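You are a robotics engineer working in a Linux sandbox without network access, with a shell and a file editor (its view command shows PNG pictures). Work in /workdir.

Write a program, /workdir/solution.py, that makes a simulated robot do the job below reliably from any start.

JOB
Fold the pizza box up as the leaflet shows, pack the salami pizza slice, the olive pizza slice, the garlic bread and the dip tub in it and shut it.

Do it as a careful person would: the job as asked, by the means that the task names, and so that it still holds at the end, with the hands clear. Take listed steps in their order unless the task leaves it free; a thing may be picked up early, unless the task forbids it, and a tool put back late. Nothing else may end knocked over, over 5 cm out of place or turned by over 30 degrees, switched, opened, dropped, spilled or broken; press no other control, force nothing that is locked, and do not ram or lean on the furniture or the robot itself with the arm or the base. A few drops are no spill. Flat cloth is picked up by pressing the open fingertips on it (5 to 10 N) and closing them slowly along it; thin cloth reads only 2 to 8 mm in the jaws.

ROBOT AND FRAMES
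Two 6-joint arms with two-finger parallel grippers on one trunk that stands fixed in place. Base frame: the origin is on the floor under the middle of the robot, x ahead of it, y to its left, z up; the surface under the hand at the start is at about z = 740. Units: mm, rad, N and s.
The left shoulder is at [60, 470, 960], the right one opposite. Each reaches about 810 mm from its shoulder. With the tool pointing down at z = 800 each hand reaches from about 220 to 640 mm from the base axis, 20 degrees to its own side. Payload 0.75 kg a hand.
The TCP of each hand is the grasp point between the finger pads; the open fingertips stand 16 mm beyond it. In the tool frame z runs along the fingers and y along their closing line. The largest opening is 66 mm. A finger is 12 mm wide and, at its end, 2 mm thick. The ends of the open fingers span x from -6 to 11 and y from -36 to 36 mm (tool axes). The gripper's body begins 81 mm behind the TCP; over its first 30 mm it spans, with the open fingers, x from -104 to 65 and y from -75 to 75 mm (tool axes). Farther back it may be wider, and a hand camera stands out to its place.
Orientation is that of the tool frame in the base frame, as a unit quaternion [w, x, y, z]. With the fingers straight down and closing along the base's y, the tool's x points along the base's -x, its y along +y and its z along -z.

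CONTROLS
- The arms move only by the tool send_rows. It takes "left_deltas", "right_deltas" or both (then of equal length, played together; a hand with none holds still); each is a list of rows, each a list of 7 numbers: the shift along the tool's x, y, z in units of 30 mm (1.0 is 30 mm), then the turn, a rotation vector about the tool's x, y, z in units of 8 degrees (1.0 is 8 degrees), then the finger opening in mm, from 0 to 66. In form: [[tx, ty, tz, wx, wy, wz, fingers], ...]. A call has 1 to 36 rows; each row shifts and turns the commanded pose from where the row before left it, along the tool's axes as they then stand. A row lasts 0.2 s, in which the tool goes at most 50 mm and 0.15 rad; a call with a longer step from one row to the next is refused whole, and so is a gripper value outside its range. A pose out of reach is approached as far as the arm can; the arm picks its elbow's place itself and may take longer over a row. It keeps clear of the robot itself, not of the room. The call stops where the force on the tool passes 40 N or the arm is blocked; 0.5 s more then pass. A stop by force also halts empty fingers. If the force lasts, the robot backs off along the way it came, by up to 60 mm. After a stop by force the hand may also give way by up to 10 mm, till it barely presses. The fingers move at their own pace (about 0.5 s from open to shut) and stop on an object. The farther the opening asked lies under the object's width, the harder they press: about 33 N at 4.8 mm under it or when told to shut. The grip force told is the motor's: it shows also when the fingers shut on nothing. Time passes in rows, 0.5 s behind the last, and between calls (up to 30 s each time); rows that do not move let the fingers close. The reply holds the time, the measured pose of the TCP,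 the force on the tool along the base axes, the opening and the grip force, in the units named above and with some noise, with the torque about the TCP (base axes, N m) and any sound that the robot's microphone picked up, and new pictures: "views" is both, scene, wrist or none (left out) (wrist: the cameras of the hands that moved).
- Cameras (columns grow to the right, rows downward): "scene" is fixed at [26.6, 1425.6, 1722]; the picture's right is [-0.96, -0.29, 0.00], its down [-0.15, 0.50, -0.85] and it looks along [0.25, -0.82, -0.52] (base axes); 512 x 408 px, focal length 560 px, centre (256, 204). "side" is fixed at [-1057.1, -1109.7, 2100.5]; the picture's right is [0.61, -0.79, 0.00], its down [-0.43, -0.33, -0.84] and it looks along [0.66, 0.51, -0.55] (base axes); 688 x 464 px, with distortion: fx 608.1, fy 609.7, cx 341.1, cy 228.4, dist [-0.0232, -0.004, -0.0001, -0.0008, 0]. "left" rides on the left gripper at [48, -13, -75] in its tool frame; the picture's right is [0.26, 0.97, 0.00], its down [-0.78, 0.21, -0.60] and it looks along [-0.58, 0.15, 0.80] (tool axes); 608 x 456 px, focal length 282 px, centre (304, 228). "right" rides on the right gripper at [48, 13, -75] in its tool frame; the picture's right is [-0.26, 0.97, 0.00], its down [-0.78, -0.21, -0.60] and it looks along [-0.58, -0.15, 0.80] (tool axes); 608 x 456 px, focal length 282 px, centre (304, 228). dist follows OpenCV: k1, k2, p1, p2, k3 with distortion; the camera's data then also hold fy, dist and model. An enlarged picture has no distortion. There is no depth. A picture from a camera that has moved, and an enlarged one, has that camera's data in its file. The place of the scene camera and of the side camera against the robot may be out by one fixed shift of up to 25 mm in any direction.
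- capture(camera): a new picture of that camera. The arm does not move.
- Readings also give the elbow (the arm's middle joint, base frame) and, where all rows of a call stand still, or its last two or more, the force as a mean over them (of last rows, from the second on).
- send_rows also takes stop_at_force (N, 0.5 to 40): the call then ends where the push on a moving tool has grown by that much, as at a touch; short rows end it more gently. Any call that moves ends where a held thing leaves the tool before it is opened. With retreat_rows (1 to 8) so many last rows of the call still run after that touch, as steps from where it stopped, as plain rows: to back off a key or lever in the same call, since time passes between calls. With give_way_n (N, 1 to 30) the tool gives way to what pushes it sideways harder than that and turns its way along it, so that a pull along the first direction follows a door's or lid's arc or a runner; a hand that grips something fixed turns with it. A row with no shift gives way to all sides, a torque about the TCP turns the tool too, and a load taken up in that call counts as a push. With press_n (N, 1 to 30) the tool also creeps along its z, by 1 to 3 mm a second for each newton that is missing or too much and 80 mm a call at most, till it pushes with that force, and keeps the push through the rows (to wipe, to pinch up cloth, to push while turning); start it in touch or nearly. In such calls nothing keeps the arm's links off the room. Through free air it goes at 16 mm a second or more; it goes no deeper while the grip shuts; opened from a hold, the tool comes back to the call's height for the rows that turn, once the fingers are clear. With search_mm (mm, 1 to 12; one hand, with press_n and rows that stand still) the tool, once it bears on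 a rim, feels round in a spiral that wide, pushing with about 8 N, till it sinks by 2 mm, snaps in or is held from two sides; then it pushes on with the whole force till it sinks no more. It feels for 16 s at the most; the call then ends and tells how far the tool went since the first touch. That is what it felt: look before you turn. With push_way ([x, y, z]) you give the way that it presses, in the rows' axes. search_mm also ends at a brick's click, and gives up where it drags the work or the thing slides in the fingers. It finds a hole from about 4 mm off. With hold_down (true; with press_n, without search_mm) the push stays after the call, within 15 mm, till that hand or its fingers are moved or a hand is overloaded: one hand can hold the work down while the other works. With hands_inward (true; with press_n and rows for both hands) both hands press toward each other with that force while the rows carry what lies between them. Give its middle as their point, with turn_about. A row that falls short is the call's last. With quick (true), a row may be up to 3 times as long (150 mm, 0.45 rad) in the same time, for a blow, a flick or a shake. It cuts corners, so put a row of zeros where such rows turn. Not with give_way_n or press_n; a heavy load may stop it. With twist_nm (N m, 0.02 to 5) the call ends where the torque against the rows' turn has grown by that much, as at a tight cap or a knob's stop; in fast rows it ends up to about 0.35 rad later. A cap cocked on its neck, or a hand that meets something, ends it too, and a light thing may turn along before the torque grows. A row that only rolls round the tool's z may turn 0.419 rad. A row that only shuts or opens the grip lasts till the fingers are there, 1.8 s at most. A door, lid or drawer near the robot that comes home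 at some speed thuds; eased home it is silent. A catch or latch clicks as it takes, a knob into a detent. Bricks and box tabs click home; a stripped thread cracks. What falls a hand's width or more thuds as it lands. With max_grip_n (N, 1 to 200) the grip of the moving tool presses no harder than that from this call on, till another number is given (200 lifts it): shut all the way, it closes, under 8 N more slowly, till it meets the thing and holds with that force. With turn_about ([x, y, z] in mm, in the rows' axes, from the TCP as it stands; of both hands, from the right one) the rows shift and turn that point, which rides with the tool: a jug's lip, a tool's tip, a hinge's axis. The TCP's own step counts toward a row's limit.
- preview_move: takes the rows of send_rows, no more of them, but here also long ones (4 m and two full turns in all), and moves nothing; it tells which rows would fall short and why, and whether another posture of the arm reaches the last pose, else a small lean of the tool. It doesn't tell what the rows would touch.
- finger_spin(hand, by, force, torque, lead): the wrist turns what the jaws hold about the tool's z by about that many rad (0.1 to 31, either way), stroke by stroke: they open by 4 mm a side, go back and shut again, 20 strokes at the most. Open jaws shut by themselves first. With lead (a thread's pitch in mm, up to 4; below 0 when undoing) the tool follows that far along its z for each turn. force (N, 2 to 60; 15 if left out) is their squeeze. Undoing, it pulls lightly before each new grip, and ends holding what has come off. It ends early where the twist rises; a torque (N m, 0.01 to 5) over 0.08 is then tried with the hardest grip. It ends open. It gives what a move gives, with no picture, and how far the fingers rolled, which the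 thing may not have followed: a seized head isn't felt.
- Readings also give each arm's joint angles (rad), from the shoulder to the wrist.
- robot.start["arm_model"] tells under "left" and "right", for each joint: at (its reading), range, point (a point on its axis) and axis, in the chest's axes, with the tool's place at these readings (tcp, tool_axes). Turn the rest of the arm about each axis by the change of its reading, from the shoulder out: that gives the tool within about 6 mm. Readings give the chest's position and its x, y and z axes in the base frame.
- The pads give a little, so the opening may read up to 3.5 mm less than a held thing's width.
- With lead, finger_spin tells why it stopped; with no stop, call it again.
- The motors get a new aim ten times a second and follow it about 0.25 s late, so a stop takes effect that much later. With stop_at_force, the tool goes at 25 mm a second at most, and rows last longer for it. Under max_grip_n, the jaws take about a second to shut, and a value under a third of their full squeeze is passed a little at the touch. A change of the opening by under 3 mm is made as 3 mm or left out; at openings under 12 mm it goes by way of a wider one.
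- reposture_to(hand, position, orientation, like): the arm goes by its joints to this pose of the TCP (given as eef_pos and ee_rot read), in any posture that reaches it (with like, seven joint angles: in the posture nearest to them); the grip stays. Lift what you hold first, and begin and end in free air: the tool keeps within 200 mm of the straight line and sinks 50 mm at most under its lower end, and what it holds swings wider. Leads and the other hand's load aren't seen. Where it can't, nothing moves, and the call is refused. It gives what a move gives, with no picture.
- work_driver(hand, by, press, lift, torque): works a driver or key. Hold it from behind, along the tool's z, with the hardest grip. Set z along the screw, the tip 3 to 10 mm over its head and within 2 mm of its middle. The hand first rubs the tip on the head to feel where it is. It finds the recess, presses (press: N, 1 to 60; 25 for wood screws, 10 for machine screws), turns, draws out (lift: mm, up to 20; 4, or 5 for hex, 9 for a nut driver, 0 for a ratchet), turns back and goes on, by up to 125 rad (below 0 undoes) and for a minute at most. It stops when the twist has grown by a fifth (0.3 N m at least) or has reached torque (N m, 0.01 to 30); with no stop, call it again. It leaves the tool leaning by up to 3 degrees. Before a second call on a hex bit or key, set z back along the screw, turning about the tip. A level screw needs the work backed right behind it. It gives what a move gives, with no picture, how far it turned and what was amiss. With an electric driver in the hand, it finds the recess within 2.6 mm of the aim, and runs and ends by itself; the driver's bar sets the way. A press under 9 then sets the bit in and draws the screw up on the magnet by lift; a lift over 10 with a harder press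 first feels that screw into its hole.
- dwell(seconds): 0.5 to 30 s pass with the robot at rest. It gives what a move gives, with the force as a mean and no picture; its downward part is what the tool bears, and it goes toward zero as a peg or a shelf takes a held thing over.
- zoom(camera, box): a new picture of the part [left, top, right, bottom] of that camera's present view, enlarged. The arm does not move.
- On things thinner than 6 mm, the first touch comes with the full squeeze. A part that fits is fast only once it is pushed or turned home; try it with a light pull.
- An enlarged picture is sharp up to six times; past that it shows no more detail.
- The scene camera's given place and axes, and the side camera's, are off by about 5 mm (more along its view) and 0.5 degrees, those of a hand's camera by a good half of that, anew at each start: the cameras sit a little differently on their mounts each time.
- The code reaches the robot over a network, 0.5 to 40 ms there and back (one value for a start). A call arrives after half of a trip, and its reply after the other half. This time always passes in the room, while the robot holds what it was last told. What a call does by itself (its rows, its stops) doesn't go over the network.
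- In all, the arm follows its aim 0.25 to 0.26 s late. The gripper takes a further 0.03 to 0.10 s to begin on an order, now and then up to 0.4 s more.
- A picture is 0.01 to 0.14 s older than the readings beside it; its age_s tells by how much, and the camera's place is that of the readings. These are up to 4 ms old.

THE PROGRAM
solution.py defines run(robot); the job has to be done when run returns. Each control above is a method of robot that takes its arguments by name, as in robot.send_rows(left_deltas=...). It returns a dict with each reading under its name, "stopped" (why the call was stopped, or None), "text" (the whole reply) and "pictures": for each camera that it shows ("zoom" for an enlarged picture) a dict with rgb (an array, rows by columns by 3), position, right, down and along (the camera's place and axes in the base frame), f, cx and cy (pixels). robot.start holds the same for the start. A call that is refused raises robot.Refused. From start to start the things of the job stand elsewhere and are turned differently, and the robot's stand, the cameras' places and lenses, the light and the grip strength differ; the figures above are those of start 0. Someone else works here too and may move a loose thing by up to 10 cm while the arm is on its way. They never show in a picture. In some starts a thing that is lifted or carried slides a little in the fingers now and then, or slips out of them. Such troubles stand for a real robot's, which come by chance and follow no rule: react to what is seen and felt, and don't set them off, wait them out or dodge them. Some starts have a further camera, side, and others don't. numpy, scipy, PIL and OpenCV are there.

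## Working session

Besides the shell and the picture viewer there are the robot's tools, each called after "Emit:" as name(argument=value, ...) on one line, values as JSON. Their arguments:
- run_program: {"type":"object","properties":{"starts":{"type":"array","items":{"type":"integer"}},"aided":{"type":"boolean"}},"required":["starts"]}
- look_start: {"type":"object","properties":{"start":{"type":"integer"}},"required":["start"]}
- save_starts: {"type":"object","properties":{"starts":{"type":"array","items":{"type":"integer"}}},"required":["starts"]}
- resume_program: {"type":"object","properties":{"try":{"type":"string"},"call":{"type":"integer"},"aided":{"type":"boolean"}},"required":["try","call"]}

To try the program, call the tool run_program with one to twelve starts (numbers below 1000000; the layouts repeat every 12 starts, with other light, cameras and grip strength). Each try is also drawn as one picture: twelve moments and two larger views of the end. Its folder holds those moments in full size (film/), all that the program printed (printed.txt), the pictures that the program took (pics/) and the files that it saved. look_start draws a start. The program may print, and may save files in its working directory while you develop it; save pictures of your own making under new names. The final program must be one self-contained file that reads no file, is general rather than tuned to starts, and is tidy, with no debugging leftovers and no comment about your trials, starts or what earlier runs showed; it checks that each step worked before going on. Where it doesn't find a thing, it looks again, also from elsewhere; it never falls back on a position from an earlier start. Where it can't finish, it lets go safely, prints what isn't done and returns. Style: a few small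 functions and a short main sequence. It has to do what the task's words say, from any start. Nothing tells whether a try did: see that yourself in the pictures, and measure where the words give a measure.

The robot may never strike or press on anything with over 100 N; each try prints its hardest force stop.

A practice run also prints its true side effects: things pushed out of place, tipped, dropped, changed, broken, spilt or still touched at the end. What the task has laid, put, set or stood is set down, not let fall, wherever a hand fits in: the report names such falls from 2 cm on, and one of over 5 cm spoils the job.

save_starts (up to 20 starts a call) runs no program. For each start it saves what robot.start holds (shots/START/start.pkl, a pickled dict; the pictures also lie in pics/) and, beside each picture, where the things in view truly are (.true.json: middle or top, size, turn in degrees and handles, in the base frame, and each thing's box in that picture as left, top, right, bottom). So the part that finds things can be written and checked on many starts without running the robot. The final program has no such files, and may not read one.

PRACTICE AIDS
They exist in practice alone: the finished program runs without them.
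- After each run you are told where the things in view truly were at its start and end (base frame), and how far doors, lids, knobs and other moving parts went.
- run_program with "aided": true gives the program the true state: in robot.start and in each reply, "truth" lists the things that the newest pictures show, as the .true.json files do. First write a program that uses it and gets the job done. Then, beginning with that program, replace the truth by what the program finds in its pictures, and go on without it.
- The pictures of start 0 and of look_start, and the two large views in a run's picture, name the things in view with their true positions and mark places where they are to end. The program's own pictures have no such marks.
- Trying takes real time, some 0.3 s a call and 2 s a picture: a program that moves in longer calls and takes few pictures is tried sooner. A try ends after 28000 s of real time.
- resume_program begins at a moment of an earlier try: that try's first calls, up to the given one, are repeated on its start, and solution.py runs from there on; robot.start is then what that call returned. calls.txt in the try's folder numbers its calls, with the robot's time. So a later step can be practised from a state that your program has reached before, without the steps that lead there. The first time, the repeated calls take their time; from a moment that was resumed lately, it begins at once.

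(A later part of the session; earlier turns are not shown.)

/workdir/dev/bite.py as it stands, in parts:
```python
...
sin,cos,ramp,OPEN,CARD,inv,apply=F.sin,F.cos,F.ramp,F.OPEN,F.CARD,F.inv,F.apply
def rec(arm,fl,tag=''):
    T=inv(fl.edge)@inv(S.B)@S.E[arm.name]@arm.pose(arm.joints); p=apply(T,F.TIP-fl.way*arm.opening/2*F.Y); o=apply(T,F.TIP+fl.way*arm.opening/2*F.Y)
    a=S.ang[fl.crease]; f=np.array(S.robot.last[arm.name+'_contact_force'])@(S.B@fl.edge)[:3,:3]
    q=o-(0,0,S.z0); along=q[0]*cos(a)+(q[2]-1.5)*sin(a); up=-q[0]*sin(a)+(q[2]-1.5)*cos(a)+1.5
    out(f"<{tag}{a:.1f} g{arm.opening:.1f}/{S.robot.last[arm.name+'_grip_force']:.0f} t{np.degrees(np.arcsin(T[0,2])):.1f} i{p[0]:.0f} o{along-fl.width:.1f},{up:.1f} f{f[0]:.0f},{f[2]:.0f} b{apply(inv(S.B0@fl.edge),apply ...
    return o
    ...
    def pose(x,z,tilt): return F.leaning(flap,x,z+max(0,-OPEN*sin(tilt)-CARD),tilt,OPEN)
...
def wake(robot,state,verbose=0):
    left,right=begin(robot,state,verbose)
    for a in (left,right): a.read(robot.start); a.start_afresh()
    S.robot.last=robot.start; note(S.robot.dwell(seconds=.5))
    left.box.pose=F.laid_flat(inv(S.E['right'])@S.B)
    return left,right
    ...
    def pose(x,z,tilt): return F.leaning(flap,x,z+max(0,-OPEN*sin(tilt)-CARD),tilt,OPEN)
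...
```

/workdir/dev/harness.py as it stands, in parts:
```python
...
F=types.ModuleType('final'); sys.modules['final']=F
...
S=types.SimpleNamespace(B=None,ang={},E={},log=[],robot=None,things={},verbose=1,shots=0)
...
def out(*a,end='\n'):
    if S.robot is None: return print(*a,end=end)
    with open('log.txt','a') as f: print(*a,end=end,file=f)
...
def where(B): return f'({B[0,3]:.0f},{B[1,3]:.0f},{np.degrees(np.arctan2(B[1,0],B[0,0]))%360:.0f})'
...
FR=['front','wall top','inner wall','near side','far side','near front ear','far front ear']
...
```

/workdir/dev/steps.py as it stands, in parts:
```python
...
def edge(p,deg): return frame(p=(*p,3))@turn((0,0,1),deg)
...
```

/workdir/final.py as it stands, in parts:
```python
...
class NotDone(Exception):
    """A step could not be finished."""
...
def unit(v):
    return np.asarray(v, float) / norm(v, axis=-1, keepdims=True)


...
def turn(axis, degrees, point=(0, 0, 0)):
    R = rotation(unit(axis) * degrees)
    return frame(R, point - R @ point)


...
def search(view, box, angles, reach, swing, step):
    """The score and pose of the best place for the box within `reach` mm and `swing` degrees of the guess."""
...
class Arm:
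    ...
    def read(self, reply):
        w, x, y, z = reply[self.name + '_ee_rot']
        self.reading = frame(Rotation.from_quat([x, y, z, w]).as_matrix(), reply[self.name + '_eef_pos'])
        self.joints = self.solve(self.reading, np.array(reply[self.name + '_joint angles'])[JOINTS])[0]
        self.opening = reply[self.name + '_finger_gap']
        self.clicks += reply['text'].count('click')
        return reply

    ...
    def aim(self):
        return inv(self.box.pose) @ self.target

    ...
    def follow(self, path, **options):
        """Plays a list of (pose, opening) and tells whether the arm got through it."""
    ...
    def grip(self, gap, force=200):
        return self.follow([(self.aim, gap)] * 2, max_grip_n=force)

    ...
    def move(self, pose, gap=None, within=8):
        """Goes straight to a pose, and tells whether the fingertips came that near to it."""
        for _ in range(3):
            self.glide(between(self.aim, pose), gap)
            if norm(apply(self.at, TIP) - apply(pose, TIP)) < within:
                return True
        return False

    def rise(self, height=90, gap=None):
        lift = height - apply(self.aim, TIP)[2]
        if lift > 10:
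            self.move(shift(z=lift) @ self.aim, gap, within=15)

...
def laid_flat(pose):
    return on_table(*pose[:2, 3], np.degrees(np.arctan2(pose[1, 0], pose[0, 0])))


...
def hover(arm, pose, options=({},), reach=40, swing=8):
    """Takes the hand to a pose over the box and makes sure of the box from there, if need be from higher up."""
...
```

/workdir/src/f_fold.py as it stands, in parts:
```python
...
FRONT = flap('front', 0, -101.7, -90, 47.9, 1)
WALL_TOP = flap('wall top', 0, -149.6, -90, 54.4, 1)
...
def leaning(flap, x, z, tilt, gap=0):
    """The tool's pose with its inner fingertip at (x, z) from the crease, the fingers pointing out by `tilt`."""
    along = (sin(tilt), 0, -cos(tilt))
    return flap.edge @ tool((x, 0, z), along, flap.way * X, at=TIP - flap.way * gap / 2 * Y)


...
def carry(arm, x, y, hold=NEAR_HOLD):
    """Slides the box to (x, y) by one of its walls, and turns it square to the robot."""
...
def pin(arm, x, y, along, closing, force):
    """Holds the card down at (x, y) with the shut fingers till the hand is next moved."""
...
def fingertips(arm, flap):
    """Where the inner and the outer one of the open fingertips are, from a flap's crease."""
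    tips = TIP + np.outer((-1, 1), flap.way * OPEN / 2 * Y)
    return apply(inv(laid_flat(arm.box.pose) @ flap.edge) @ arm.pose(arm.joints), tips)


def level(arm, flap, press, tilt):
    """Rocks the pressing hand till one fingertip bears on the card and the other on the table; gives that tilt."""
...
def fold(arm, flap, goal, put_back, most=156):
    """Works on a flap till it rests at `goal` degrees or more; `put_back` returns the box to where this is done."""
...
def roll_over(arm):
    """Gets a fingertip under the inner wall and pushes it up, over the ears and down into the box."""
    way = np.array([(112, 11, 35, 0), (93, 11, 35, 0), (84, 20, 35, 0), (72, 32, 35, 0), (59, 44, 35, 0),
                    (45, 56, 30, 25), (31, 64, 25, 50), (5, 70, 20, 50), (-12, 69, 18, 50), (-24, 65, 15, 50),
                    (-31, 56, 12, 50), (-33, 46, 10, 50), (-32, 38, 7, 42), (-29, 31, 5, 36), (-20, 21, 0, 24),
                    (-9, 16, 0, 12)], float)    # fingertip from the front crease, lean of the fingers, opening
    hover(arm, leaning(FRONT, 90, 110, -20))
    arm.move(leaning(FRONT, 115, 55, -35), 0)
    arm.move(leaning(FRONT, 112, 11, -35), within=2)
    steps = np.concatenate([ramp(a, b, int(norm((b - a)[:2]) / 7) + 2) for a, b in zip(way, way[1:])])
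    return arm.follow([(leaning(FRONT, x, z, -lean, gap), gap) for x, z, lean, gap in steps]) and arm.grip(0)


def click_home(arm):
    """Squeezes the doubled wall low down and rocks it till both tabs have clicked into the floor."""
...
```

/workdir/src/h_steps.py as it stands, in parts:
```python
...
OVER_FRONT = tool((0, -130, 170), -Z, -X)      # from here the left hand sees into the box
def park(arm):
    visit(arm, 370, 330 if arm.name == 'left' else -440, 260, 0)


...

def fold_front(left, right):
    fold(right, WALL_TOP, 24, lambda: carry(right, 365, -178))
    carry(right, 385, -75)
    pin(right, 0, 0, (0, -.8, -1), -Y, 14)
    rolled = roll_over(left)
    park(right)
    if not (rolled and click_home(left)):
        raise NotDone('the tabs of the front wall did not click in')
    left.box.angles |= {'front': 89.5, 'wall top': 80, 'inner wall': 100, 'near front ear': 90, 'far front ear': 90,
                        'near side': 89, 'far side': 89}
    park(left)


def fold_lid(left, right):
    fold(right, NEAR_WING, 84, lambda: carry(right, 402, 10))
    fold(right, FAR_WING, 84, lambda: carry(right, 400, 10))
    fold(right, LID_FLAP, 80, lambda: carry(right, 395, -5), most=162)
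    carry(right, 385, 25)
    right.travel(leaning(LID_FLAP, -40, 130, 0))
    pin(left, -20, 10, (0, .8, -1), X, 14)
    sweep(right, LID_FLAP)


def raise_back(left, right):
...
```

```bash
cd /workdir && for r in runs/104_* runs/086_* runs/085_*; do python3 - $r <<'E'
import sys,re
s=open(sys.argv[1]+'/log.txt').read()
m=re.search(r'== s2 @(\d+) (\S+) (.*)',s); wt=re.findall(r'\[wt=(-?\d+/-?\d+)',s); ro=re.search(r'roll_over@(\d+) \w+ (\S+) ([-\d ]+)',s)
i=s.find('roll_over@'); e=re.findall(r'\[e([-\d,]+) h',s[:i])[-2:]
print(sys.argv[1][5:],m[3],'wt',wt[-1],e,ro[1],ro[2],ro[3])
E
done; grep -n "" runs/104_start209/calls.txt | sed -n '618,680p' | cut -c1-150
```

```text
104_start107 ns=85 nfe=86 nbe=86 fs=86 fbe=86 ffe=85 wt 25/25 ['-1,-3,0', '-0,1,-0'] 725 (401,-81,178) 90 97 59 90 90 90 90  
104_start20 ns=86 nfe=86 nbe=86 fs=86 ffe=86 fbe=85 wt 24/24 ['-1,-1,0', '-1,0,-0'] 615 (393,-68,179) 89 96 62 90 90 90 90  
104_start202 fs=86 ns=86 ffe=85 nfe=87 fbe=85 nbe=86 wt 24/24 ['0,-1,0', '-0,-0,0'] 582 (373,-61,180) 90 98 59 91 91 91 91  
104_start203 ns=86 nfe=86 nbe=85 fs=85 ffe=85 fbe=85 wt 28/22 ['-1,-1,0', '-0,0,-0'] 536 (397,-75,178) 90 97 59 90 90 90 90  
104_start204 nfe=86 ns=86 nbe=86 ffe=84 fs=84 fbe=85 wt 29/28 ['-0,-1,0', '1,-1,-0'] 634 (376,-60,180) 89 96 62 90 90 90 90  
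104_start205 nfe=86 ns=84 ffe=84 fs=83 nbe=86 fbe=85 wt 25/25 ['-1,0,0', '-1,-1,-0'] 531 (401,-70,179) 90 97 60 90 91 90 91  
104_start206 ns=86 nfe=86 nbe=86 fs=85 fbe=86 ffe=83 wt 26/19 ['-2,-2,1', '-0,0,-0'] 492 (399,-70,179) 90 97 59 90 90 92 92  
104_start207 nfe=86 ns=86 ffe=84 nbe=85 fs=85 fbe=85 wt 26/26 ['-1,-2,1', '-1,1,0'] 570 (386,-73,179) 91 98 58 90 90 92 92  
104_start208 ns=85 nfe=84 nbe=85 fs=86 ffe=84 fbe=85 wt 25/26 ['-1,-1,0', '0,0,0'] 577 (385,-62,180) 90 97 59 90 90 90 90  
104_start209 ns=85 nbe=86 nfe=86 fs=85 fbe=85 ffe=84 wt 30/29 ['-1,0,0', '-0,-1,0'] 635 (395,-82,178) 90 84 6 88 88 98 97  
104_start21 nfe=86 ns=85 nbe=86 ffe=85 fs=85 fbe=86 wt 25/24 ['-1,-2,0', '0,2,-0'] 783 (388,-72,178) 90 97 60 91 90 90 90  
104_start9 ns=87 nfe=85 nbe=85 fs=86 ffe=84 fbe=85 wt 24/25 ['-1,-1,1', '0,1,-0'] 653 (389,-79,179) 90 97 60 90 90 90 90  
086_start10 ns=86 fs=86 nfe=87 ffe=85 nbe=86 fbe=85 wt 25/26 ['-0,-1,1', '-0,0,-0'] 649 (373,-62,180) 90 97 59 90 90 91 91  
086_start11 ns=85 nfe=86 nbe=85 fs=85 fbe=85 ffe=84 wt 28/28 ['-0,-1,0', '1,-0,-0'] 820 (396,-74,179) 91 98 58 90 90 91 91  
086_start12 ns=86 nfe=86 fs=86 nbe=86 ffe=84 fbe=84 wt 28/28 ['-0,-0,1', '-0,-0,-0'] 592 (377,-61,180) 90 98 58 90 90 91 91  
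086_start18 nfe=86 ffe=85 ns=86 fs=86 nbe=86 fbe=85 wt 25/26 ['-1,-2,1', '-0,-1,0'] 727 (386,-72,179) 90 97 59 90 90 91 91  
086_start20 ns=86 nfe=86 nbe=86 fs=85 ffe=84 fbe=85 wt 29/29 ['-1,-2,0', '-2,0,-0'] 663 (394,-66,179) 91 97 59 90 90 92 92  
086_start21 nfe=85 ns=86 nbe=86 ffe=84 fs=84 fbe=85 wt 28/29 ['-2,-2,0', '-0,2,-0'] 940 (388,-77,179) 90 98 58 90 91 91 91  
086_start23 ns=85 nfe=86 nbe=86 fs=86 ffe=85 fbe=85 wt 28/28 ['-1,-1,0', '1,1,-0'] 744 (393,-76,178) 91 98 58 90 90 92 92  
086_start7 ns=86 fs=85 nbe=86 fbe=85 nfe=86 ffe=85 wt 25/25 ['-1,-1,0', '1,-0,0'] 827 (392,-69,179) 89 97 62 90 90 90 90  
086_start8 ns=86 nfe=86 nbe=85 fs=85 ffe=85 fbe=85 wt 29/29 ['-1,-1,1', '-1,-0,0'] 643 (394,-67,179) 90 96 60 90 90 90 90  
086_start9 ns=86 nfe=86 nbe=85 fs=86 ffe=84 fbe=84 wt 27/27 ['-2,-2,1', '0,-0,-0'] 893 (386,-75,179) 90 98 59 90 90 90 90  
085_start1 nfe=82 ns=86 ffe=86 nbe=86 fs=86 fbe=86 wt 27/28 ['-1,-3,1', '-0,2,-1'] 610 (401,-72,179) 91 98 58 90 90 92 92  
085_start2 ns=83 nfe=86 nbe=86 fs=83 ffe=84 fbe=85 wt 27/27 ['-1,-1,0', '0,-0,-0'] 637 (396,-67,179) 91 98 58 90 90 92 92  
085_start3 nfe=86 ns=86 ffe=85 fs=82 nbe=85 fbe=86 wt 28/28 ['-1,-2,0', '-1,0,0'] 700 (385,-75,178) 91 95 62 90 90 92 92  
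085_start4 ns=85 nfe=79 nbe=84 fs=84 fbe=85 ffe=85 wt 29/29 ['-1,-0,0', '1,-0,-0'] 617 (391,-64,180) 90 97 59 90 91 90 90  
085_start5 ns=84 nfe=87 nbe=86 fs=85 fbe=85 ffe=84 wt 27/27 ['-1,-1,0', '1,-0,-0'] 754 (392,-81,178) 89 97 62 90 90 90 90  
085_start6 nfe=86 ffe=84 ns=87 fs=85 nbe=86 fbe=85 wt 25/25 ['-1,-1,0', '0,-1,-0'] 734 (383,-66,179) 90 98 59 90 90 91 91  
618:618 947.5 s send_rows
619:619 948.5 s send_rows
620:620 951.2 s send_rows
621:621 952.4 s send_rows
622:622 953.7 s send_rows
623:623 958.5 s send_rows
624:624 958.6 s capture
625:625 960.5 s send_rows
626:626 962.0 s send_rows
627:627 964.4 s send_rows
628:628 964.5 s capture
629:629 966.2 s send_rows
630:630 967.4 s send_rows
631:631 968.2 s send_rows
632:632 969.0 s send_rows
633:633 976.9 s send_rows
634:634 981.4 s send_rows
635:635 984.2 s send_rows
636:636 986.0 s send_rows
637:637 986.7 s send_rows
638:638 990.1 s send_rows
639:639 991.9 s send_rows
640:640 993.0 s send_rows
641:641 994.5 s send_rows
642:642 996.1 s send_rows
643:643 997.6 s send_rows
644:644 999.4 s send_rows
645:645 1001.0 s send_rows
646:646 1002.5 s send_rows
647:647 1003.6 s send_rows
648:648 1005.6 s send_rows
649:649 1007.0 s send_rows
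650:650 1008.3 s send_rows
651:651 1009.9 s send_rows
652:652 1011.5 s send_rows
653:653 1013.0 s send_rows
654:654 1014.6 s send_rows
655:655 1016.2 s send_rows
656:656 1017.1 s send_rows
657:657 1018.9 s send_rows
658:658 1020.1 s send_rows
659:659 1021.4 s send_rows
660:660 1023.0 s send_rows
661:661 1024.5 s send_rows
662:662 1026.1 s send_rows
663:663 1027.7 s send_rows
664:664 1029.2 s send_rows
665:665 1030.2 s send_rows
666:666 1032.0 s send_rows
667:667 1033.1 s send_rows
668:668 1034.5 s send_rows
669:669 1036.1 s send_rows
670:670 1037.7 s send_rows
671:671 1039.2 s send_rows
672:672 1040.8 s send_rows
673:673 1042.4 s send_rows
674:674 1043.3 s send_rows
675:675 1044.5 s send_rows
676:676 1046.0 s send_rows
```

```bash
cd /workdir && grep -h "== s3" runs/104_start204/log.txt runs/104_start206/log.txt | cut -c1-60; sed -n '645,675p' runs/104_start204/calls.txt | tr '\n' ';'; cat > dev/roll.py <<'E'
from bite import *
import cv2
def show(arm,tag):
    T=inv(F.FRONT.edge)@inv(S.B)@S.E[arm.name]@arm.pose(arm.joints); p=apply(T,F.TIP-arm.opening/2*F.Y)
    f=np.array(S.robot.last[arm.name+'_contact_force'])@(S.B@F.FRONT.edge)[:3,:3]
    print(tag,f'tip {p[0]:.0f},{p[1]:.0f},{p[2]:.0f} g{arm.opening:.0f} f{f[0]:.0f},{f[2]:.0f}',where(S.B),' '.join(f'{S.ang[n]:.0f}' for n in FR))
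WAY=[(112, 11, 35, 0), (93, 11, 35, 0), (84, 20, 35, 0), (72, 32, 35, 0), (59, 44, 35, 0),
                    (45, 56, 30, 25), (31, 64, 25, 50), (5, 70, 20, 50), (-12, 69, 18, 50), (-24, 65, 15, 50),
                    (-31, 56, 12, 50), (-33, 46, 10, 50), (-32, 38, 7, 42), (-29, 31, 5, 36), (-20, 21, 0, 24),
                    (-9, 16, 0, 12)]
def roll(arm,way=WAY,pics=()):
    way=np.array(way,float); L=lambda *a:F.leaning(F.FRONT,*a)
    F.hover(arm,L(90,110,-20)); arm.move(L(115,55,-35),0); arm.move(L(112,11,-35),within=2); show(arm,'start')
    for k,(a,b) in enumerate(zip(way,way[1:])):
        ok=arm.follow([(L(x,z,-lean,gap),gap) for x,z,lean,gap in ramp(a,b,int(F.norm((b-a)[:2])/7)+2)]); show(arm,f'{k} {b[:2]} {ok}')
        if k in pics: S.robot.capture(camera=arm.name)
    arm.grip(0); show(arm,'shut')
E
cat > solution.py <<'E'
import sys; sys.path.insert(0,'/workdir/dev')
from roll import *
def run(robot):
    left,right=wake(robot,'104_start209/s2.pkl',2)
    left.box.angles['wall top']=30
    roll(left,pics=(7,9,11))
E
```

```text
== s3 @650 (376,-62,181) nfe=90 ns=89 fro=90 wt=80 iw=99 nbe
== s3 @508 (399,-73,180) ns=89 nfe=90 nbe=85 fro=90 wt=80 iw
645 1042.9 s send_rows;646 1043.9 s send_rows;647 1045.9 s send_rows;648 1047.4 s send_rows;649 1048.4 s send_rows;650 1051.2 s send_rows;651 1054.4 s send_rows;652 1054.4 s capture;653 1056.6 s send_rows;654 1057.6 s send_rows;655 1058.5 s send_rows;656 1060.5 s send_rows;657 1061.7 s send_rows;658 1063.0 s send_rows;659 1065.8 s send_rows;660 1065.9 s capture;661 1069.4 s send_rows;662 1070.6 s send_rows;663 1071.7 s send_rows;664 1072.7 s send_rows;665 1073.7 s send_rows;666 1074.6 s send_rows;667 1075.6 s send_rows;668 1076.5 s send_rows;669 1077.5 s send_rows;670 1078.5 s send_rows;671 1079.4 s send_rows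;672 1080.3 s send_rows;673 1081.7 s send_rows;674 1082.7 s send_rows;675 1084.0 s send_rows;
```

Emit:
resume_program(try="104_start209", call=626, aided=true)

```text
start 209: the program ran to its end; ended at 991 s after 26 calls; force stops 1, the hardest at 40 N; side effects: pizza box is still touched; pizza box front is still touched; pizza box inner is still touched; picture: runs/105_start209/film.png
truly, at the start (base frame, mm): pizza box middle [416.0, -127.0, 741.0], turned 154.0 degrees; salami pizza slice middle [603.0, 388.0, 762.0], turned -139.0 degrees; pizza box inside top [416.0, -129.0, 743.0], turned 154.0 degrees; olive pizza slice middle [539.0, 317.0, 762.0], turned 36.0 degrees; garlic bread middle [461.0, 268.0, 761.0], turned 134.0 degrees; dip tub middle [399.0, 220.0, 763.0], turned 128.0 degrees; pizza box right side middle [308.0, -75.0, 741.0], turned to 0.0 degrees (shut 90.0, open 0.0); pizza box right back ear middle [253.0, -187.0, 741.0], turned to 0.0 degrees (shut 90.0, open 0.0); pizza box right front ear middle [364.0, 40.0, 741.0], turned to -0.0 degrees (shut 90.0, open 0.0); pizza box back wall middle [361.0, -241.0, 741.0], turned to -0.0 degrees (shut 90.0, open 0.0); pizza box front wall middle [472.0, -14.0, 741.0], turned to -0.0 degrees (shut 90.0, open 0.0); pizza box wall top middle [484.0, 10.0, 741.0], turned to -0.0 degrees (shut 90.0, open 0.0); pizza box inner wall middle [495.0, 34.0, 741.0], turned to 0.0 degrees (shut 90.0, open 0.0); pizza box right lid wing middle [207.0, -303.0, 741.0], turned to 0.0 degrees (shut 90.0, open 0.0); pizza box left side middle [525.0, -180.0, 741.0], turned to 0.0 degrees (shut 90.0, open 0.0); pizza box lid middle [309.0, -349.0, 741.0], turned to 0.0 degrees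 (shut 90.0, open 0.0)
truly, at the end (base frame, mm): pizza box middle [395.0, -82.0, 741.0], turned 178.0 degrees; salami pizza slice middle [603.0, 388.0, 762.0], turned -139.0 degrees; pizza box inside top [395.0, -83.0, 743.0], turned 178.0 degrees; olive pizza slice middle [539.0, 317.0, 762.0], turned 36.0 degrees; garlic bread middle [461.0, 268.0, 761.0], turned 134.0 degrees; dip tub middle [399.0, 220.0, 763.0], turned 128.0 degrees; pizza box wall top middle [399.0, 16.0, 789.0], turned to 97.8 degrees (shut 90.0, open 0.0); pizza box front wall middle [399.0, 20.0, 766.0], turned to 90.5 degrees (shut 90.0, open 0.0); pizza box inner wall middle [398.0, 3.0, 767.0], turned to 58.1 degrees (shut 90.0, open 0.0); pizza box left front ear middle [466.0, 14.0, 765.0], turned to 90.9 degrees (shut 90.0, open 0.0); pizza box right front ear middle [332.0, 19.0, 765.0], turned to 90.9 degrees (shut 90.0, open 0.0); pizza box left side middle [491.0, -85.0, 766.0], turned to 90.5 degrees (shut 90.0, open 0.0); pizza box right side middle [299.0, -78.0, 766.0], turned to 90.3 degrees (shut 90.0, open 0.0); pizza box left back ear middle [461.0, -185.0, 765.0], turned to 84.3 degrees (shut 90.0, open 0.0); pizza box right back ear middle [322.0, -179.0, 765.0], turned to 85.7 degrees (shut 90.0, open 0.0); pizza box back wall middle [391.0, -207.0, 741.0], turned to 0.1 degrees (shut 90.0, open 0.0)
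truly, parts that move: pizza box right side turns from 90 (shut) to 0 (open) degrees: 0 at the start, 0 to 143.4 on the way, 90.3 at the end; pizza box right back ear turns from 90 (shut) to 0 (open) degrees: 0 at the start, -16.3 to 149.4 on the way, 85.7 at the end; pizza box right front ear turns from 90 (shut) to 0 (open) degrees: -0 at the start, -15.8 to 150 on the way, 90.9 at the end; pizza box back wall turns from 90 (shut) to 0 (open) degrees: -0 at the start, -1.3 to 0.6 on the way, 0.1 at the end; pizza box front wall turns from 90 (shut) to 0 (open) degrees: -0 at the start, -3 to 90.6 on the way, 90.5 at the end; pizza box wall top turns from 90 (shut) to 0 (open) degrees: -0 at the start, -0.1 to 98.5 on the way, 97.8 at the end; pizza box inner wall turns from 90 (shut) to 0 (open) degrees: 0 at the start, -1 to 58.1 on the way, 58.1 at the end; pizza box right lid wing turns from 90 (shut) to 0 (open) degrees: 0 at the start, 0 to 0.3 on the way, 0.3 at the end
start tip 112,0,10 g0 f-4,-8 (395,-82,178) 0 29 1 85 85 86 84
0 [93. 11.] True tip 93,-1,13 g0 f7,5 (395,-82,178) 0 29 1 85 85 86 84
1 [84. 20.] True tip 88,-1,21 g0 f7,-5 (395,-82,178) -0 37 3 85 85 86 84
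2 [72. 32.] True tip 75,-1,33 g0 f5,-6 (395,-82,178) 0 51 8 85 85 86 84
3 [59. 44.] True tip 63,-1,43 g0 f4,-6 (395,-82,178) 6 60 10 85 85 86 84
4 [45. 56.] True tip 50,-2,52 g25 f5,-9 (395,-82,178) 15 67 10 85 85 86 84
5 [31. 64.] True tip 35,-2,64 g50 f10,2 (395,-82,178) 31 65 9 85 85 86 84
6 [ 5. 70.] True tip 9,-2,71 g50 f14,3 (395,-82,178) 51 67 9 85 85 86 84
7 [-12.  69.] True tip -8,-2,71 g50 f15,3 (395,-82,178) 65 66 9 85 84 86 85
8 [-24.  65.] True tip -21,-2,68 g50 f14,4 (395,-82,178) 76 65 8 85 84 88 87
9 [-31.  56.] True tip -30,-2,61 g50 f15,4 (395,-82,178) 82 70 9 85 84 88 90
10 [-33.  46.] True tip -34,-1,54 g51 f14,5 (395,-82,178) 84 76 12 86 86 90 94
11 [-32.  38.] True tip -33,-2,47 g42 f14,6 (395,-81,178) 82 88 12 88 89 89 91
12 [-29.  31.] True tip -32,-2,42 g37 f15,8 (395,-81,178) 86 94 11 90 90 92 93
13 [-20.  21.] True tip -25,-2,38 g27 f6,14 (395,-81,178) 90 98 18 90 90 91 92
14 [-9. 16.] True tip -13,-2,37 g15 f-6,13 (395,-82,178) 91 98 48 90 90 91 91
shut tip -10,-2,37 g12 f-10,13 (395,-82,178) 90 98 58 90 90 91 91
```

```bash
cd /workdir && cat >> dev/roll.py <<'E'
def roll2(arm,way=WAY,step=7,options=({},)):
    way=np.array(way,float); L=lambda *a:F.leaning(F.FRONT,*a)
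    F.hover(arm,L(90,110,-20),options); arm.move(L(115,55,-35),0); arm.move(L(112,11,-35),within=2); show(arm,'start')
    steps=np.concatenate([ramp(a,b,int(F.norm((b-a)[:2])/step)+2) for a,b in zip(way,way[1:])])
    ok=arm.follow([(L(x,z,-lean,gap),gap) for x,z,lean,gap in steps]); show(arm,f'end {ok} {len(steps)}')
    arm.grip(0); show(arm,'shut'); print(F.apply(inv(F.FRONT.edge)@arm.at,F.TIP))
    return S.ang['inner wall']>30
E
cat > solution.py <<'E'
import sys; sys.path.insert(0,'/workdir/dev')
from roll import *
def run(robot):
    left,right=wake(robot,'104_start209/s2.pkl',2)
    left.box.angles['wall top']=30
    for k in range(3):
        if roll2(left): break
        left.grip(30); left.rise(110); show(left,'up')
        left.box.angles|={'front':60,'wall top':60,'inner wall':7}
E
```

```text
(no output)
```

Emit:
resume_program(try="104_start209", call=626, aided=true)

```text
start 209: the program ran to its end; ended at 1016 s after 25 calls; force stops 0; side effects: pizza box is still touched; pizza box front is still touched; pizza box inner is still touched; picture: runs/106_start209/film.png
truly, at the start (base frame, mm): pizza box middle [416.0, -127.0, 741.0], turned 154.0 degrees; salami pizza slice middle [603.0, 388.0, 762.0], turned -139.0 degrees; pizza box inside top [416.0, -129.0, 743.0], turned 154.0 degrees; olive pizza slice middle [539.0, 317.0, 762.0], turned 36.0 degrees; garlic bread middle [461.0, 268.0, 761.0], turned 134.0 degrees; dip tub middle [399.0, 220.0, 763.0], turned 128.0 degrees; pizza box right side middle [308.0, -75.0, 741.0], turned to 0.0 degrees (shut 90.0, open 0.0); pizza box right back ear middle [253.0, -187.0, 741.0], turned to 0.0 degrees (shut 90.0, open 0.0); pizza box right front ear middle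 [364.0, 40.0, 741.0], turned to -0.0 degrees (shut 90.0, open 0.0); pizza box back wall middle [361.0, -241.0, 741.0], turned to -0.0 degrees (shut 90.0, open 0.0); pizza box front wall middle [472.0, -14.0, 741.0], turned to -0.0 degrees (shut 90.0, open 0.0); pizza box wall top middle [484.0, 10.0, 741.0], turned to -0.0 degrees (shut 90.0, open 0.0); pizza box inner wall middle [495.0, 34.0, 741.0], turned to 0.0 degrees (shut 90.0, open 0.0); pizza box right lid wing middle [207.0, -303.0, 741.0], turned to 0.0 degrees (shut 90.0, open 0.0); pizza box left side middle [525.0, -180.0, 741.0], turned to 0.0 degrees (shut 90.0, open 0.0); pizza box lid middle [309.0, -349.0, 741.0], turned to 0.0 degrees (shut 90.0, open 0.0)
truly, at the end (base frame, mm): pizza box middle [396.0, -81.0, 741.0], turned 178.0 degrees; salami pizza slice middle [603.0, 388.0, 762.0], turned -139.0 degrees; pizza box inside top [396.0, -83.0, 743.0], turned 178.0 degrees; olive pizza slice middle [539.0, 317.0, 762.0], turned 36.0 degrees; garlic bread middle [461.0, 268.0, 761.0], turned 134.0 degrees; dip tub middle [399.0, 220.0, 763.0], turned 128.0 degrees; pizza box wall top middle [400.0, 18.0, 789.0], turned to 96.7 degrees (shut 90.0, open 0.0); pizza box front wall middle [400.0, 21.0, 766.0], turned to 88.7 degrees (shut 90.0, open 0.0); pizza box inner wall middle [399.0, 5.0, 767.0], turned to 62.3 degrees (shut 90.0, open 0.0); pizza box right front ear middle [332.0, 19.0, 765.0], turned to 89.5 degrees (shut 90.0, open 0.0); pizza box left side middle [492.0, -85.0, 766.0], turned to 90.0 degrees (shut 90.0, open 0.0); pizza box right side middle [299.0, -78.0, 766.0], turned to 90.0 degrees (shut 90.0, open 0.0); pizza box left back ear middle [462.0, -185.0, 765.0],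 turned to 84.3 degrees (shut 90.0, open 0.0); pizza box right back ear middle [323.0, -179.0, 765.0], turned to 85.6 degrees (shut 90.0, open 0.0); pizza box back wall middle [391.0, -207.0, 741.0], turned to 0.1 degrees (shut 90.0, open 0.0); pizza box lid middle [387.0, -328.0, 742.0], turned to -0.1 degrees (shut 90.0, open 0.0)
truly, parts that move: pizza box right side turns from 90 (shut) to 0 (open) degrees: 0 at the start, 0 to 90 on the way, 90 at the end; pizza box right back ear turns from 90 (shut) to 0 (open) degrees: 0 at the start, 0 to 85.7 on the way, 85.6 at the end; pizza box right front ear turns from 90 (shut) to 0 (open) degrees: -0 at the start, -0 to 99.3 on the way, 89.5 at the end; pizza box back wall turns from 90 (shut) to 0 (open) degrees: -0 at the start, -0 to 0.1 on the way, 0.1 at the end; pizza box front wall turns from 90 (shut) to 0 (open) degrees: -0 at the start, -0 to 90.8 on the way, 88.7 at the end; pizza box wall top turns from 90 (shut) to 0 (open) degrees: -0 at the start, -0 to 97.5 on the way, 96.7 at the end; pizza box inner wall turns from 90 (shut) to 0 (open) degrees: 0 at the start, 0 to 62.3 on the way, 62.3 at the end; pizza box right lid wing turns from 90 (shut) to 0 (open) degrees: 0 at the start, 0 to 0 on the way, 0 at the end
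start tip 113,3,8 g0 f-5,-8 (395,-82,178) 0 29 1 85 85 86 84
end True 53 tip -18,-3,46 g18 f14,12 (395,-82,178) 91 79 20 88 88 98 98
shut tip -10,-5,49 g0 f-5,15 (395,-82,178) 91 81 9 88 88 99 98
[-10.8  -6.2  48.5]
up tip -12,-2,103 g30 f-0,-6 (395,-82,178) 50 44 8 85 85 87 84
start tip 117,-1,11 g0 f0,-8 (396,-82,178) 50 44 7 85 85 87 84
end True 53 tip -12,-2,37 g16 f-13,11 (396,-81,178) 89 98 45 90 90 90 90
shut tip -9,-3,37 g12 f-4,11 (396,-81,178) 89 97 62 90 90 90 90
[-9.1 -2.4 37.2]
```

```bash
cd /workdir && python3 - <<'E'
s=open('src/f_fold.py').read()
old='''    return arm.follow([(leaning(FRONT, x, z, -lean, gap), gap) for x, z, lean, gap in steps]) and arm.grip(0)
'''
new='''    arm.follow([(leaning(FRONT, x, z, -lean, gap), gap) for x, z, lean, gap in steps])
    return arm.grip(0) and arm.opening > 7          # the fingers then hold both walls
'''
assert old in s
s=s.replace(old,new)
open('src/f_fold.py','w').write(s)
s=open('src/h_steps.py').read()
a=s.index('def fold_front'); b=s.index('def fold_lid')
s=s[:a]+'''def fold_front(left, right):
    """Rolls the front wall over the ears; where it catches on them, it is let spring back and rolled again."""
    def wall(*angles):
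        return dict(zip(('front', 'wall top', 'inner wall'), angles))

    fold(right, WALL_TOP, 24, lambda: carry(right, 365, -178))
    for _ in range(5):
        carry(right, 385, -75)
        pin(right, 0, 0, (0, -.8, -1), -Y, 14)
        rolled = roll_over(left)
        park(right)
        if rolled and click_home(left):
            left.box.angles |= wall(89.5, 80, 100) | {'near side': 89, 'far side': 89}
            left.box.angles |= {'near front ear': 90, 'far front ear': 90}
            park(left)
            return
        left.grip(30)
        hover(left, OVER_FRONT, [wall(0, 25, 0), wall(50, 45, 8), wall(65, 65, 8), wall(65, 70, 40)])
        park(left)
    raise NotDone('the tabs of the front wall did not click in')


'''+s[b:]
open('src/h_steps.py','w').write(s)
E
cat > solution.py <<'E'
import sys; sys.path.insert(0,'/workdir/dev')
from roll import *
def run(robot):
    left,right=wake(robot,'104_start209/s2.pkl',2)
    left.box.angles['wall top']=30
    roll2(left,step=3)
E
```

```text
(no output)
```

Emit:
resume_program(try="104_start209", call=626, aided=true)

```text
start 209: the program ran to its end; ended at 993 s after 11 calls; force stops 0; side effects: pizza box is still touched; pizza box front is still touched; pizza box inner is still touched; picture: runs/107_start209/film.png
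truly, at the start (base frame, mm): pizza box middle [416.0, -127.0, 741.0], turned 154.0 degrees; salami pizza slice middle [603.0, 388.0, 762.0], turned -139.0 degrees; pizza box inside top [416.0, -129.0, 743.0], turned 154.0 degrees; olive pizza slice middle [539.0, 317.0, 762.0], turned 36.0 degrees; garlic bread middle [461.0, 268.0, 761.0], turned 134.0 degrees; dip tub middle [399.0, 220.0, 763.0], turned 128.0 degrees; pizza box right side middle [308.0, -75.0, 741.0], turned to 0.0 degrees (shut 90.0, open 0.0); pizza box right back ear middle [253.0, -187.0, 741.0], turned to 0.0 degrees (shut 90.0, open 0.0); pizza box right front ear middle [364.0, 40.0, 741.0], turned to -0.0 degrees (shut 90.0, open 0.0); pizza box back wall middle [361.0, -241.0, 741.0], turned to -0.0 degrees (shut 90.0, open 0.0); pizza box front wall middle [472.0, -14.0, 741.0], turned to -0.0 degrees (shut 90.0, open 0.0); pizza box wall top middle [484.0, 10.0, 741.0], turned to -0.0 degrees (shut 90.0, open 0.0); pizza box inner wall middle [495.0, 34.0, 741.0], turned to 0.0 degrees (shut 90.0, open 0.0); pizza box right lid wing middle [207.0, -303.0, 741.0], turned to 0.0 degrees (shut 90.0, open 0.0); pizza box left side middle [525.0, -180.0, 741.0], turned to 0.0 degrees (shut 90.0, open 0.0); pizza box lid middle [309.0, -349.0, 741.0], turned to 0.0 degrees (shut 90.0, open 0.0)
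truly, at the end (base frame, mm): pizza box middle [395.0, -82.0, 741.0], turned 178.0 degrees; salami pizza slice middle [603.0, 388.0, 762.0], turned -139.0 degrees; pizza box inside top [395.0, -83.0, 743.0], turned 178.0 degrees; olive pizza slice middle [539.0, 317.0, 762.0], turned 36.0 degrees; garlic bread middle [461.0, 268.0, 761.0], turned 134.0 degrees; dip tub middle [399.0, 220.0, 763.0], turned 128.0 degrees; pizza box wall top middle [399.0, 16.0, 789.0], turned to 98.2 degrees (shut 90.0, open 0.0); pizza box front wall middle [399.0, 20.0, 766.0], turned to 90.6 degrees (shut 90.0, open 0.0); pizza box inner wall middle [399.0, 3.0, 767.0], turned to 57.6 degrees (shut 90.0, open 0.0); pizza box left front ear middle [466.0, 13.0, 765.0], turned to 92.0 degrees (shut 90.0, open 0.0); pizza box right front ear middle [332.0, 18.0, 765.0], turned to 91.6 degrees (shut 90.0, open 0.0); pizza box left side middle [491.0, -85.0, 766.0], turned to 91.2 degrees (shut 90.0, open 0.0); pizza box right side middle [299.0, -78.0, 766.0], turned to 90.3 degrees (shut 90.0, open 0.0); pizza box left back ear middle [461.0, -185.0, 765.0], turned to 84.3 degrees (shut 90.0, open 0.0); pizza box right back ear middle [322.0, -179.0, 765.0], turned to 85.7 degrees (shut 90.0, open 0.0); pizza box back wall middle [391.0, -207.0, 741.0], turned to 0.1 degrees (shut 90.0, open 0.0)
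truly, parts that move: pizza box right side turns from 90 (shut) to 0 (open) degrees: 0 at the start, 0 to 90.3 on the way, 90.3 at the end; pizza box right back ear turns from 90 (shut) to 0 (open) degrees: 0 at the start, 0 to 85.7 on the way, 85.7 at the end; pizza box right front ear turns from 90 (shut) to 0 (open) degrees: -0 at the start, -0 to 91.6 on the way, 91.6 at the end; pizza box back wall turns from 90 (shut) to 0 (open) degrees: -0 at the start, -0 to 0.1 on the way, 0.1 at the end; pizza box front wall turns from 90 (shut) to 0 (open) degrees: -0 at the start, -0 to 90.6 on the way, 90.6 at the end; pizza box wall top turns from 90 (shut) to 0 (open) degrees: -0 at the start, -0 to 98.5 on the way, 98.2 at the end; pizza box inner wall turns from 90 (shut) to 0 (open) degrees: 0 at the start, 0 to 57.6 on the way, 57.6 at the end; pizza box right lid wing turns from 90 (shut) to 0 (open) degrees: 0 at the start, 0 to 0 on the way, 0 at the end
start tip 114,1,10 g0 f-5,-8 (395,-82,178) 0 29 1 85 85 86 84
end True 96 tip -13,-1,38 g15 f-9,14 (395,-82,178) 91 98 43 90 91 92 92
shut tip -10,-1,38 g12 f-7,14 (395,-82,178) 91 98 58 90 91 92 92
[-4.6 -1.7 37.4]
```

```bash
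cd /workdir && sed -i 's|int(norm((b - a)\[:2\]) / 7) + 2|int(norm((b - a)[:2]) / 3) + 2|' src/f_fold.py && grep -n "/ 3) + 2" src/f_fold.py
cat > dev/bite2.py <<'E'
from bite import *
def attempt(arm,flap0,force=15,squeeze=14,push=10,yaw=0,roll=0,extra=0,top=11,shut=54,dt=1.3):
    flap=flap0._replace(edge=flap0.edge@F.turn(F.Z,yaw,(flap0.width,0,0))@F.turn(F.X,roll))
    behind=OPEN-flap.width; tilt,x=-6,7-behind
    shoulder=apply(inv(arm.box.pose@flap.edge),arm.pivots[1])
    down=flap.edge[:3,:3]@(.35*min(F.unit(shoulder[:2])[0],0),0,-1)
    def pose(x,z,tilt): return F.leaning(flap,x,z+max(0,-OPEN*sin(tilt)-CARD),tilt,OPEN)
    def press(tilt,force=force): return arm.press([(pose(x,1,tilt),OPEN)]*2,force,down)
    S.B0=S.B; S.z0=0
    out(f'\nP{force} S{squeeze} p{push} y{yaw} r{roll} e{extra}',end=' ')
    arm.move(pose(x,55,tilt),OPEN); arm.move(pose(x,7,tilt),within=1.5)
    arm.follow([(pose(x,z,tilt),OPEN) for z in ramp(7,1,3)])
    bears=press(tilt,4) and press(tilt,8); n=0
    while bears and F.fingertips(arm,flap)[1,0]>flap.width-3 and x>-behind-30:
        x-=3; n+=1; bears=press(tilt,8)
    bears=bears and press(tilt,12) and press(tilt)
    best=-1
    if bears:
        tilt=F.level(arm,flap,press,tilt)+extra; press(tilt); S.z0=rec(arm,flap0,f'n{n} ')[2]
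        bears=arm.press([(pose(x,1,tilt),shut)]*3,force,down,max_grip_n=squeeze); rec(arm,flap0)
    if bears:
        g=arm.opening; res=[]
        for k in range(10):
            ok=arm.press([(pose(x-min(push,2*k+2),1,tilt+dt*(k+1)),max(flap.width+6,g-3-(k+1)//3*3))],force,flap.edge[:3,:3]@(-.2,0,-1))
            a=S.ang[flap.crease]; res.append(f"{a:.0f}/{S.robot.last[arm.name+'_grip_force']:.0f}")
            if a>best: best=a
            if not ok or a>top or a<best-2 or k>3 and best<2: break
        out(' '.join(res),end=' '); rec(arm,flap0)
    x,tilt=F.fingertips(arm,flap)[0,0],np.degrees(np.arcsin(arm.aim[:3,2]@flap.edge[:3,0]))
    arm.press([(pose(x,1,tilt),arm.gap)]*4,3)
    arm.follow([(pose(x,12,tilt),OPEN)]*2,max_grip_n=200); arm.move(pose(x,60,0))
    out(f'=> {best:.0f} rest {S.ang[flap.crease]:.1f}',where(S.B),end='')
    arm.box.pose=F.laid_flat(inv(S.E[arm.name])@S.B)
    return best
E
cat > solution.py <<'E'
import sys; sys.path.insert(0,'/workdir/dev')
from bite2 import *
def run(robot):
    left,right=wake(robot,'104_start204/s3.pkl',0)
    for k in [{},dict(yaw=4),dict(yaw=-4),dict(roll=4),dict(roll=-4),dict(extra=-1),dict(extra=1),{}]:
        attempt(right,F.NEAR_WING,**k)
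        if abs(S.B[0,3]-402)>25:
            F.carry(right,402,10); F.hover(right,F.leaning(F.NEAR_WING,-25,100,0))
E
```

```text
252:    steps = np.concatenate([ramp(a, b, int(norm((b - a)[:2]) / 3) + 2) for a, b in zip(way, way[1:])])
```

Emit:
resume_program(try="104_start204", call=660, aided=true)

```text
start 204: the program ran to its end; ended at 1370 s after 281 calls; force stops 1, the hardest at 40 N; side effects: none; picture: runs/108_start204/film.png
truly, at the start (base frame, mm): pizza box middle [426.0, -43.0, 741.0], turned -160.0 degrees; salami pizza slice middle [577.0, 375.0, 762.0], turned -150.0 degrees; pizza box inside top [427.0, -45.0, 743.0], turned -160.0 degrees; olive pizza slice middle [501.0, 317.0, 762.0], turned 25.0 degrees; garlic bread middle [415.0, 284.0, 761.0], turned 123.0 degrees; dip tub middle [346.0, 249.0, 763.0], turned 117.0 degrees; pizza board middle [472.0, 312.0, 746.0], turned 117.0 degrees; pizza box right front ear middle [269.0, 35.0, 741.0], turned to -0.0 degrees (shut 90.0, open 0.0); pizza box right side middle [313.0, -85.0, 741.0], turned to 0.0 degrees (shut 90.0, open 0.0); pizza box front wall middle [383.0, 75.0, 741.0], turned to -0.0 degrees (shut 90.0, open 0.0); pizza box wall top middle [373.0, 100.0, 741.0], turned to 0.0 degrees (shut 90.0, open 0.0); pizza box inner wall middle [364.0, 126.0, 741.0], turned to 0.0 degrees (shut 90.0, open 0.0); pizza box right back ear middle [357.0, -203.0, 741.0], turned to 0.0 degrees (shut 90.0, open 0.0); pizza box left front ear middle [495.0, 118.0, 741.0], turned to -0.0 degrees (shut 90.0, open 0.0); pizza box back wall middle [470.0, -162.0, 741.0], turned to -0.0 degrees (shut 90.0, open 0.0); pizza box left side middle [540.0, -2.0, 741.0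], turned to 0.0 degrees (shut 90.0, open 0.0)
truly, at the end (base frame, mm): pizza box middle [419.0, 29.0, 742.0], turned -176.0 degrees; salami pizza slice middle [577.0, 375.0, 762.0], turned -150.0 degrees; pizza box inside top [420.0, 27.0, 743.0], turned -176.0 degrees; olive pizza slice middle [501.0, 317.0, 762.0], turned 25.0 degrees; garlic bread middle [415.0, 284.0, 761.0], turned 123.0 degrees; dip tub middle [346.0, 249.0, 763.0], turned 117.0 degrees; pizza box right lid wing middle [328.0, -228.0, 742.0], turned to 0.2 degrees (shut 90.0, open 0.0); pizza box lid middle [438.0, -216.0, 741.0], turned to 0.0 degrees (shut 90.0, open 0.0); pizza box right back ear middle [357.0, -77.0, 766.0], turned to 84.6 degrees (shut 90.0, open 0.0); pizza box back wall middle [429.0, -96.0, 742.0], turned to -0.0 degrees (shut 90.0, open 0.0); pizza box lid flap middle [447.0, -332.0, 742.0], turned to 0.5 degrees (shut 90.0, open 0.0); pizza box left back ear middle [497.0, -66.0, 766.0], turned to 84.0 degrees (shut 90.0, open 0.0); pizza box right side middle [323.0, 22.0, 766.0], turned to 89.1 degrees (shut 90.0, open 0.0); pizza box left lid wing middle [549.0, -211.0, 742.0], turned to 0.8 degrees (shut 90.0, open 0.0); pizza board middle [472.0, 312.0, 746.0], turned 117.0 degrees; pizza box left side middle [516.0, 37.0, 766.0], turned to 88.7 degrees (shut 90.0, open 0.0)
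truly, parts that move: pizza box right front ear turns from 90 (shut) to 0 (open) degrees: -0 at the start, -21.9 to 150 on the way, 89.6 at the end; pizza box right side turns from 90 (shut) to 0 (open) degrees: 0 at the start, 0 to 145.8 on the way, 89.1 at the end; pizza box front wall turns from 90 (shut) to 0 (open) degrees: -0 at the start, -2.8 to 90.5 on the way, 89.5 at the end; pizza box wall top turns from 90 (shut) to 0 (open) degrees: 0 at the start, -0.1 to 96.5 on the way, 80.2 at the end; pizza box inner wall turns from 90 (shut) to 0 (open) degrees: 0 at the start, -0.9 to 108 on the way, 98.8 at the end; pizza box right back ear turns from 90 (shut) to 0 (open) degrees: 0 at the start, -22.3 to 148.2 on the way, 84.6 at the end; pizza box left front ear turns from 90 (shut) to 0 (open) degrees: -0 at the start, -16.1 to 146.1 on the way, 89.6 at the end; pizza box back wall turns from 90 (shut) to 0 (open) degrees: -0 at the start, -2.5 to 0.5 on the way, -0 at the end
```

```bash
cd /workdir && cat runs/108_*/log.txt
```

```text
P15 S14 p10 y0 r0 e0 => -1 rest 0.3 (390,20,180)
P15 S14 p10 y4 r0 e0 <n6 0.1 g65.9/0 t-2.7 i-25 o0.2,-3.6 f2,21 b-8.7><0.4 g57.2/8 t-2.9 i-17 o-0.8,-0.3 f3,24 b-12.3>2/8 3/8 5/14 7/12 9/12 11/13 <11.3 g56.4/13 t4.6 i-17 o-1.0,-0.3 f16,18 b-20.3>=> 11 rest 0.0 (407,26,182)
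P15 S14 p10 y-4 r0 e0 <n6 0.4 g65.7/0 t-2.4 i-26 o-0.9,-3.3 f11,19 b-9.2><0.3 g65.2/13 t-2.4 i-26 o-1.4,-0.3 f7,17 b-9.4>2/9 4/8 6/14 8/13 10/13 0/0 <0.1 g55.9/0 t4.9 i-25 o-10.5,7.7 f10,14 b-15.1>=> 10 rest 0.2 (422,28,182)
P15 S14 p10 y0 r4 e0 <n6 0.1 g65.9/0 t-2.9 i-26 o-1.3,-3.1 f1,21 b-9.5><0.0 g56.0/5 t-3.0 i-15 o-0.1,-0.4 f3,21 b-14.2>0/8 2/8 4/13 6/14 8/13 10/12 11/12 <11.2 g54.7/12 t5.1 i-15 o-0.3,-0.2 f17,18 b-24.8>=> 11 rest 0.2 (445,31,184)
P15 S14 p10 y0 r-4 e0 <n5 0.2 g65.7/0 t-2.4 i-25 o-0.4,-2.9 f3,21 b-12.7><0.1 g65.4/13 t-2.5 i-25 o-0.7,-0.1 f5,19 b-12.7>2/8 4/9 6/14 7/13 9/13 0/0 <0.2 g55.5/0 t4.9 i-25 o-10.6,7.6 f10,15 b-15.8>=> 9 rest 0.3 (400,24,183)
P15 S14 p10 y0 r0 e-1 <n4 0.1 g65.9/2 t-3.4 i-26 o-1.0,-3.4 f-2,20 b-7.5><0.1 g55.9/5 t-3.4 i-15 o-0.3,-0.2 f3,21 b-9.4>0/2 2/2 3/9 5/8 7/8 9/14 10/13 12/12 <12.2 g52.6/12 t6.1 i-14 o-1.3,0.2 f15,17 b-21.7>=> 12 rest 0.1 (428,29,184)
P15 S14 p10 y0 r0 e1 <n5 0.4 g65.9/0 t-2.3 i-26 o-0.6,-3.5 f8,24 b-8.7><1.0 g65.4/13 t-2.0 i-26 o-1.0,-0.4 f7,20 b-8.9>3/9 5/8 8/12 9/13 12/12 <11.7 g64.8/12 t4.6 i-25 o-1.1,-0.3 f16,18 b-14.7>=> 12 rest 0.2 (396,25,182)
P15 S14 p10 y0 r0 e0 <n5 0.1 g65.9/0 t-2.8 i-26 o-0.9,-3.7 f-1,17 b-10.9><0.6 g56.4/6 t-3.0 i-17 o-0.9,-0.2 f4,27 b-15.3>2/8 4/7 6/12 8/14 10/13 11/13 <11.1 g55.7/13 t4.3 i-16 o-0.9,0.0 f16,16 b-23.6>=> 11 rest 0.2 (419,29,184)
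```

```bash
cd /workdir && python3 - <<'E'
s=open('dev/bite2.py').read()
s=s.replace("shut=54,dt=1.3)","shut=54,dt=1.3,rows=1)").replace("range(10)","range(int(22/dt/rows))")
s=s.replace("[(pose(x-min(push,2*k+2),1,tilt+dt*(k+1)),max(flap.width+6,g-3-(k+1)//3*3))]","[(pose(x-min(push,(2*j+2)*dt/1.3),1,tilt+dt*(j+1)),max(flap.width+6,g-3-int((j+1)*dt/1.3)//3*3)) for j in range(k*rows,k*rows+rows)]")
open('dev/bite2.py','w').write(s)
E
cat > solution.py <<'E'
import sys; sys.path.insert(0,'/workdir/dev')
from bite2 import *
def run(robot):
    left,right=wake(robot,'104_start204/s3.pkl',0)
    for k in [dict(force=20,squeeze=25,push=4,rows=3),dict(rows=3),dict(force=20,squeeze=25,push=4),{},dict(extra=-1),dict(extra=1)]:
        out(k,end='')
        if attempt(right,F.NEAR_WING,top=26,**k)>17: break
        if abs(S.B[0,3]-402)>25:
            F.carry(right,402,10); F.hover(right,F.leaning(F.NEAR_WING,-25,100,0))
E
```

```text
(no output)
```

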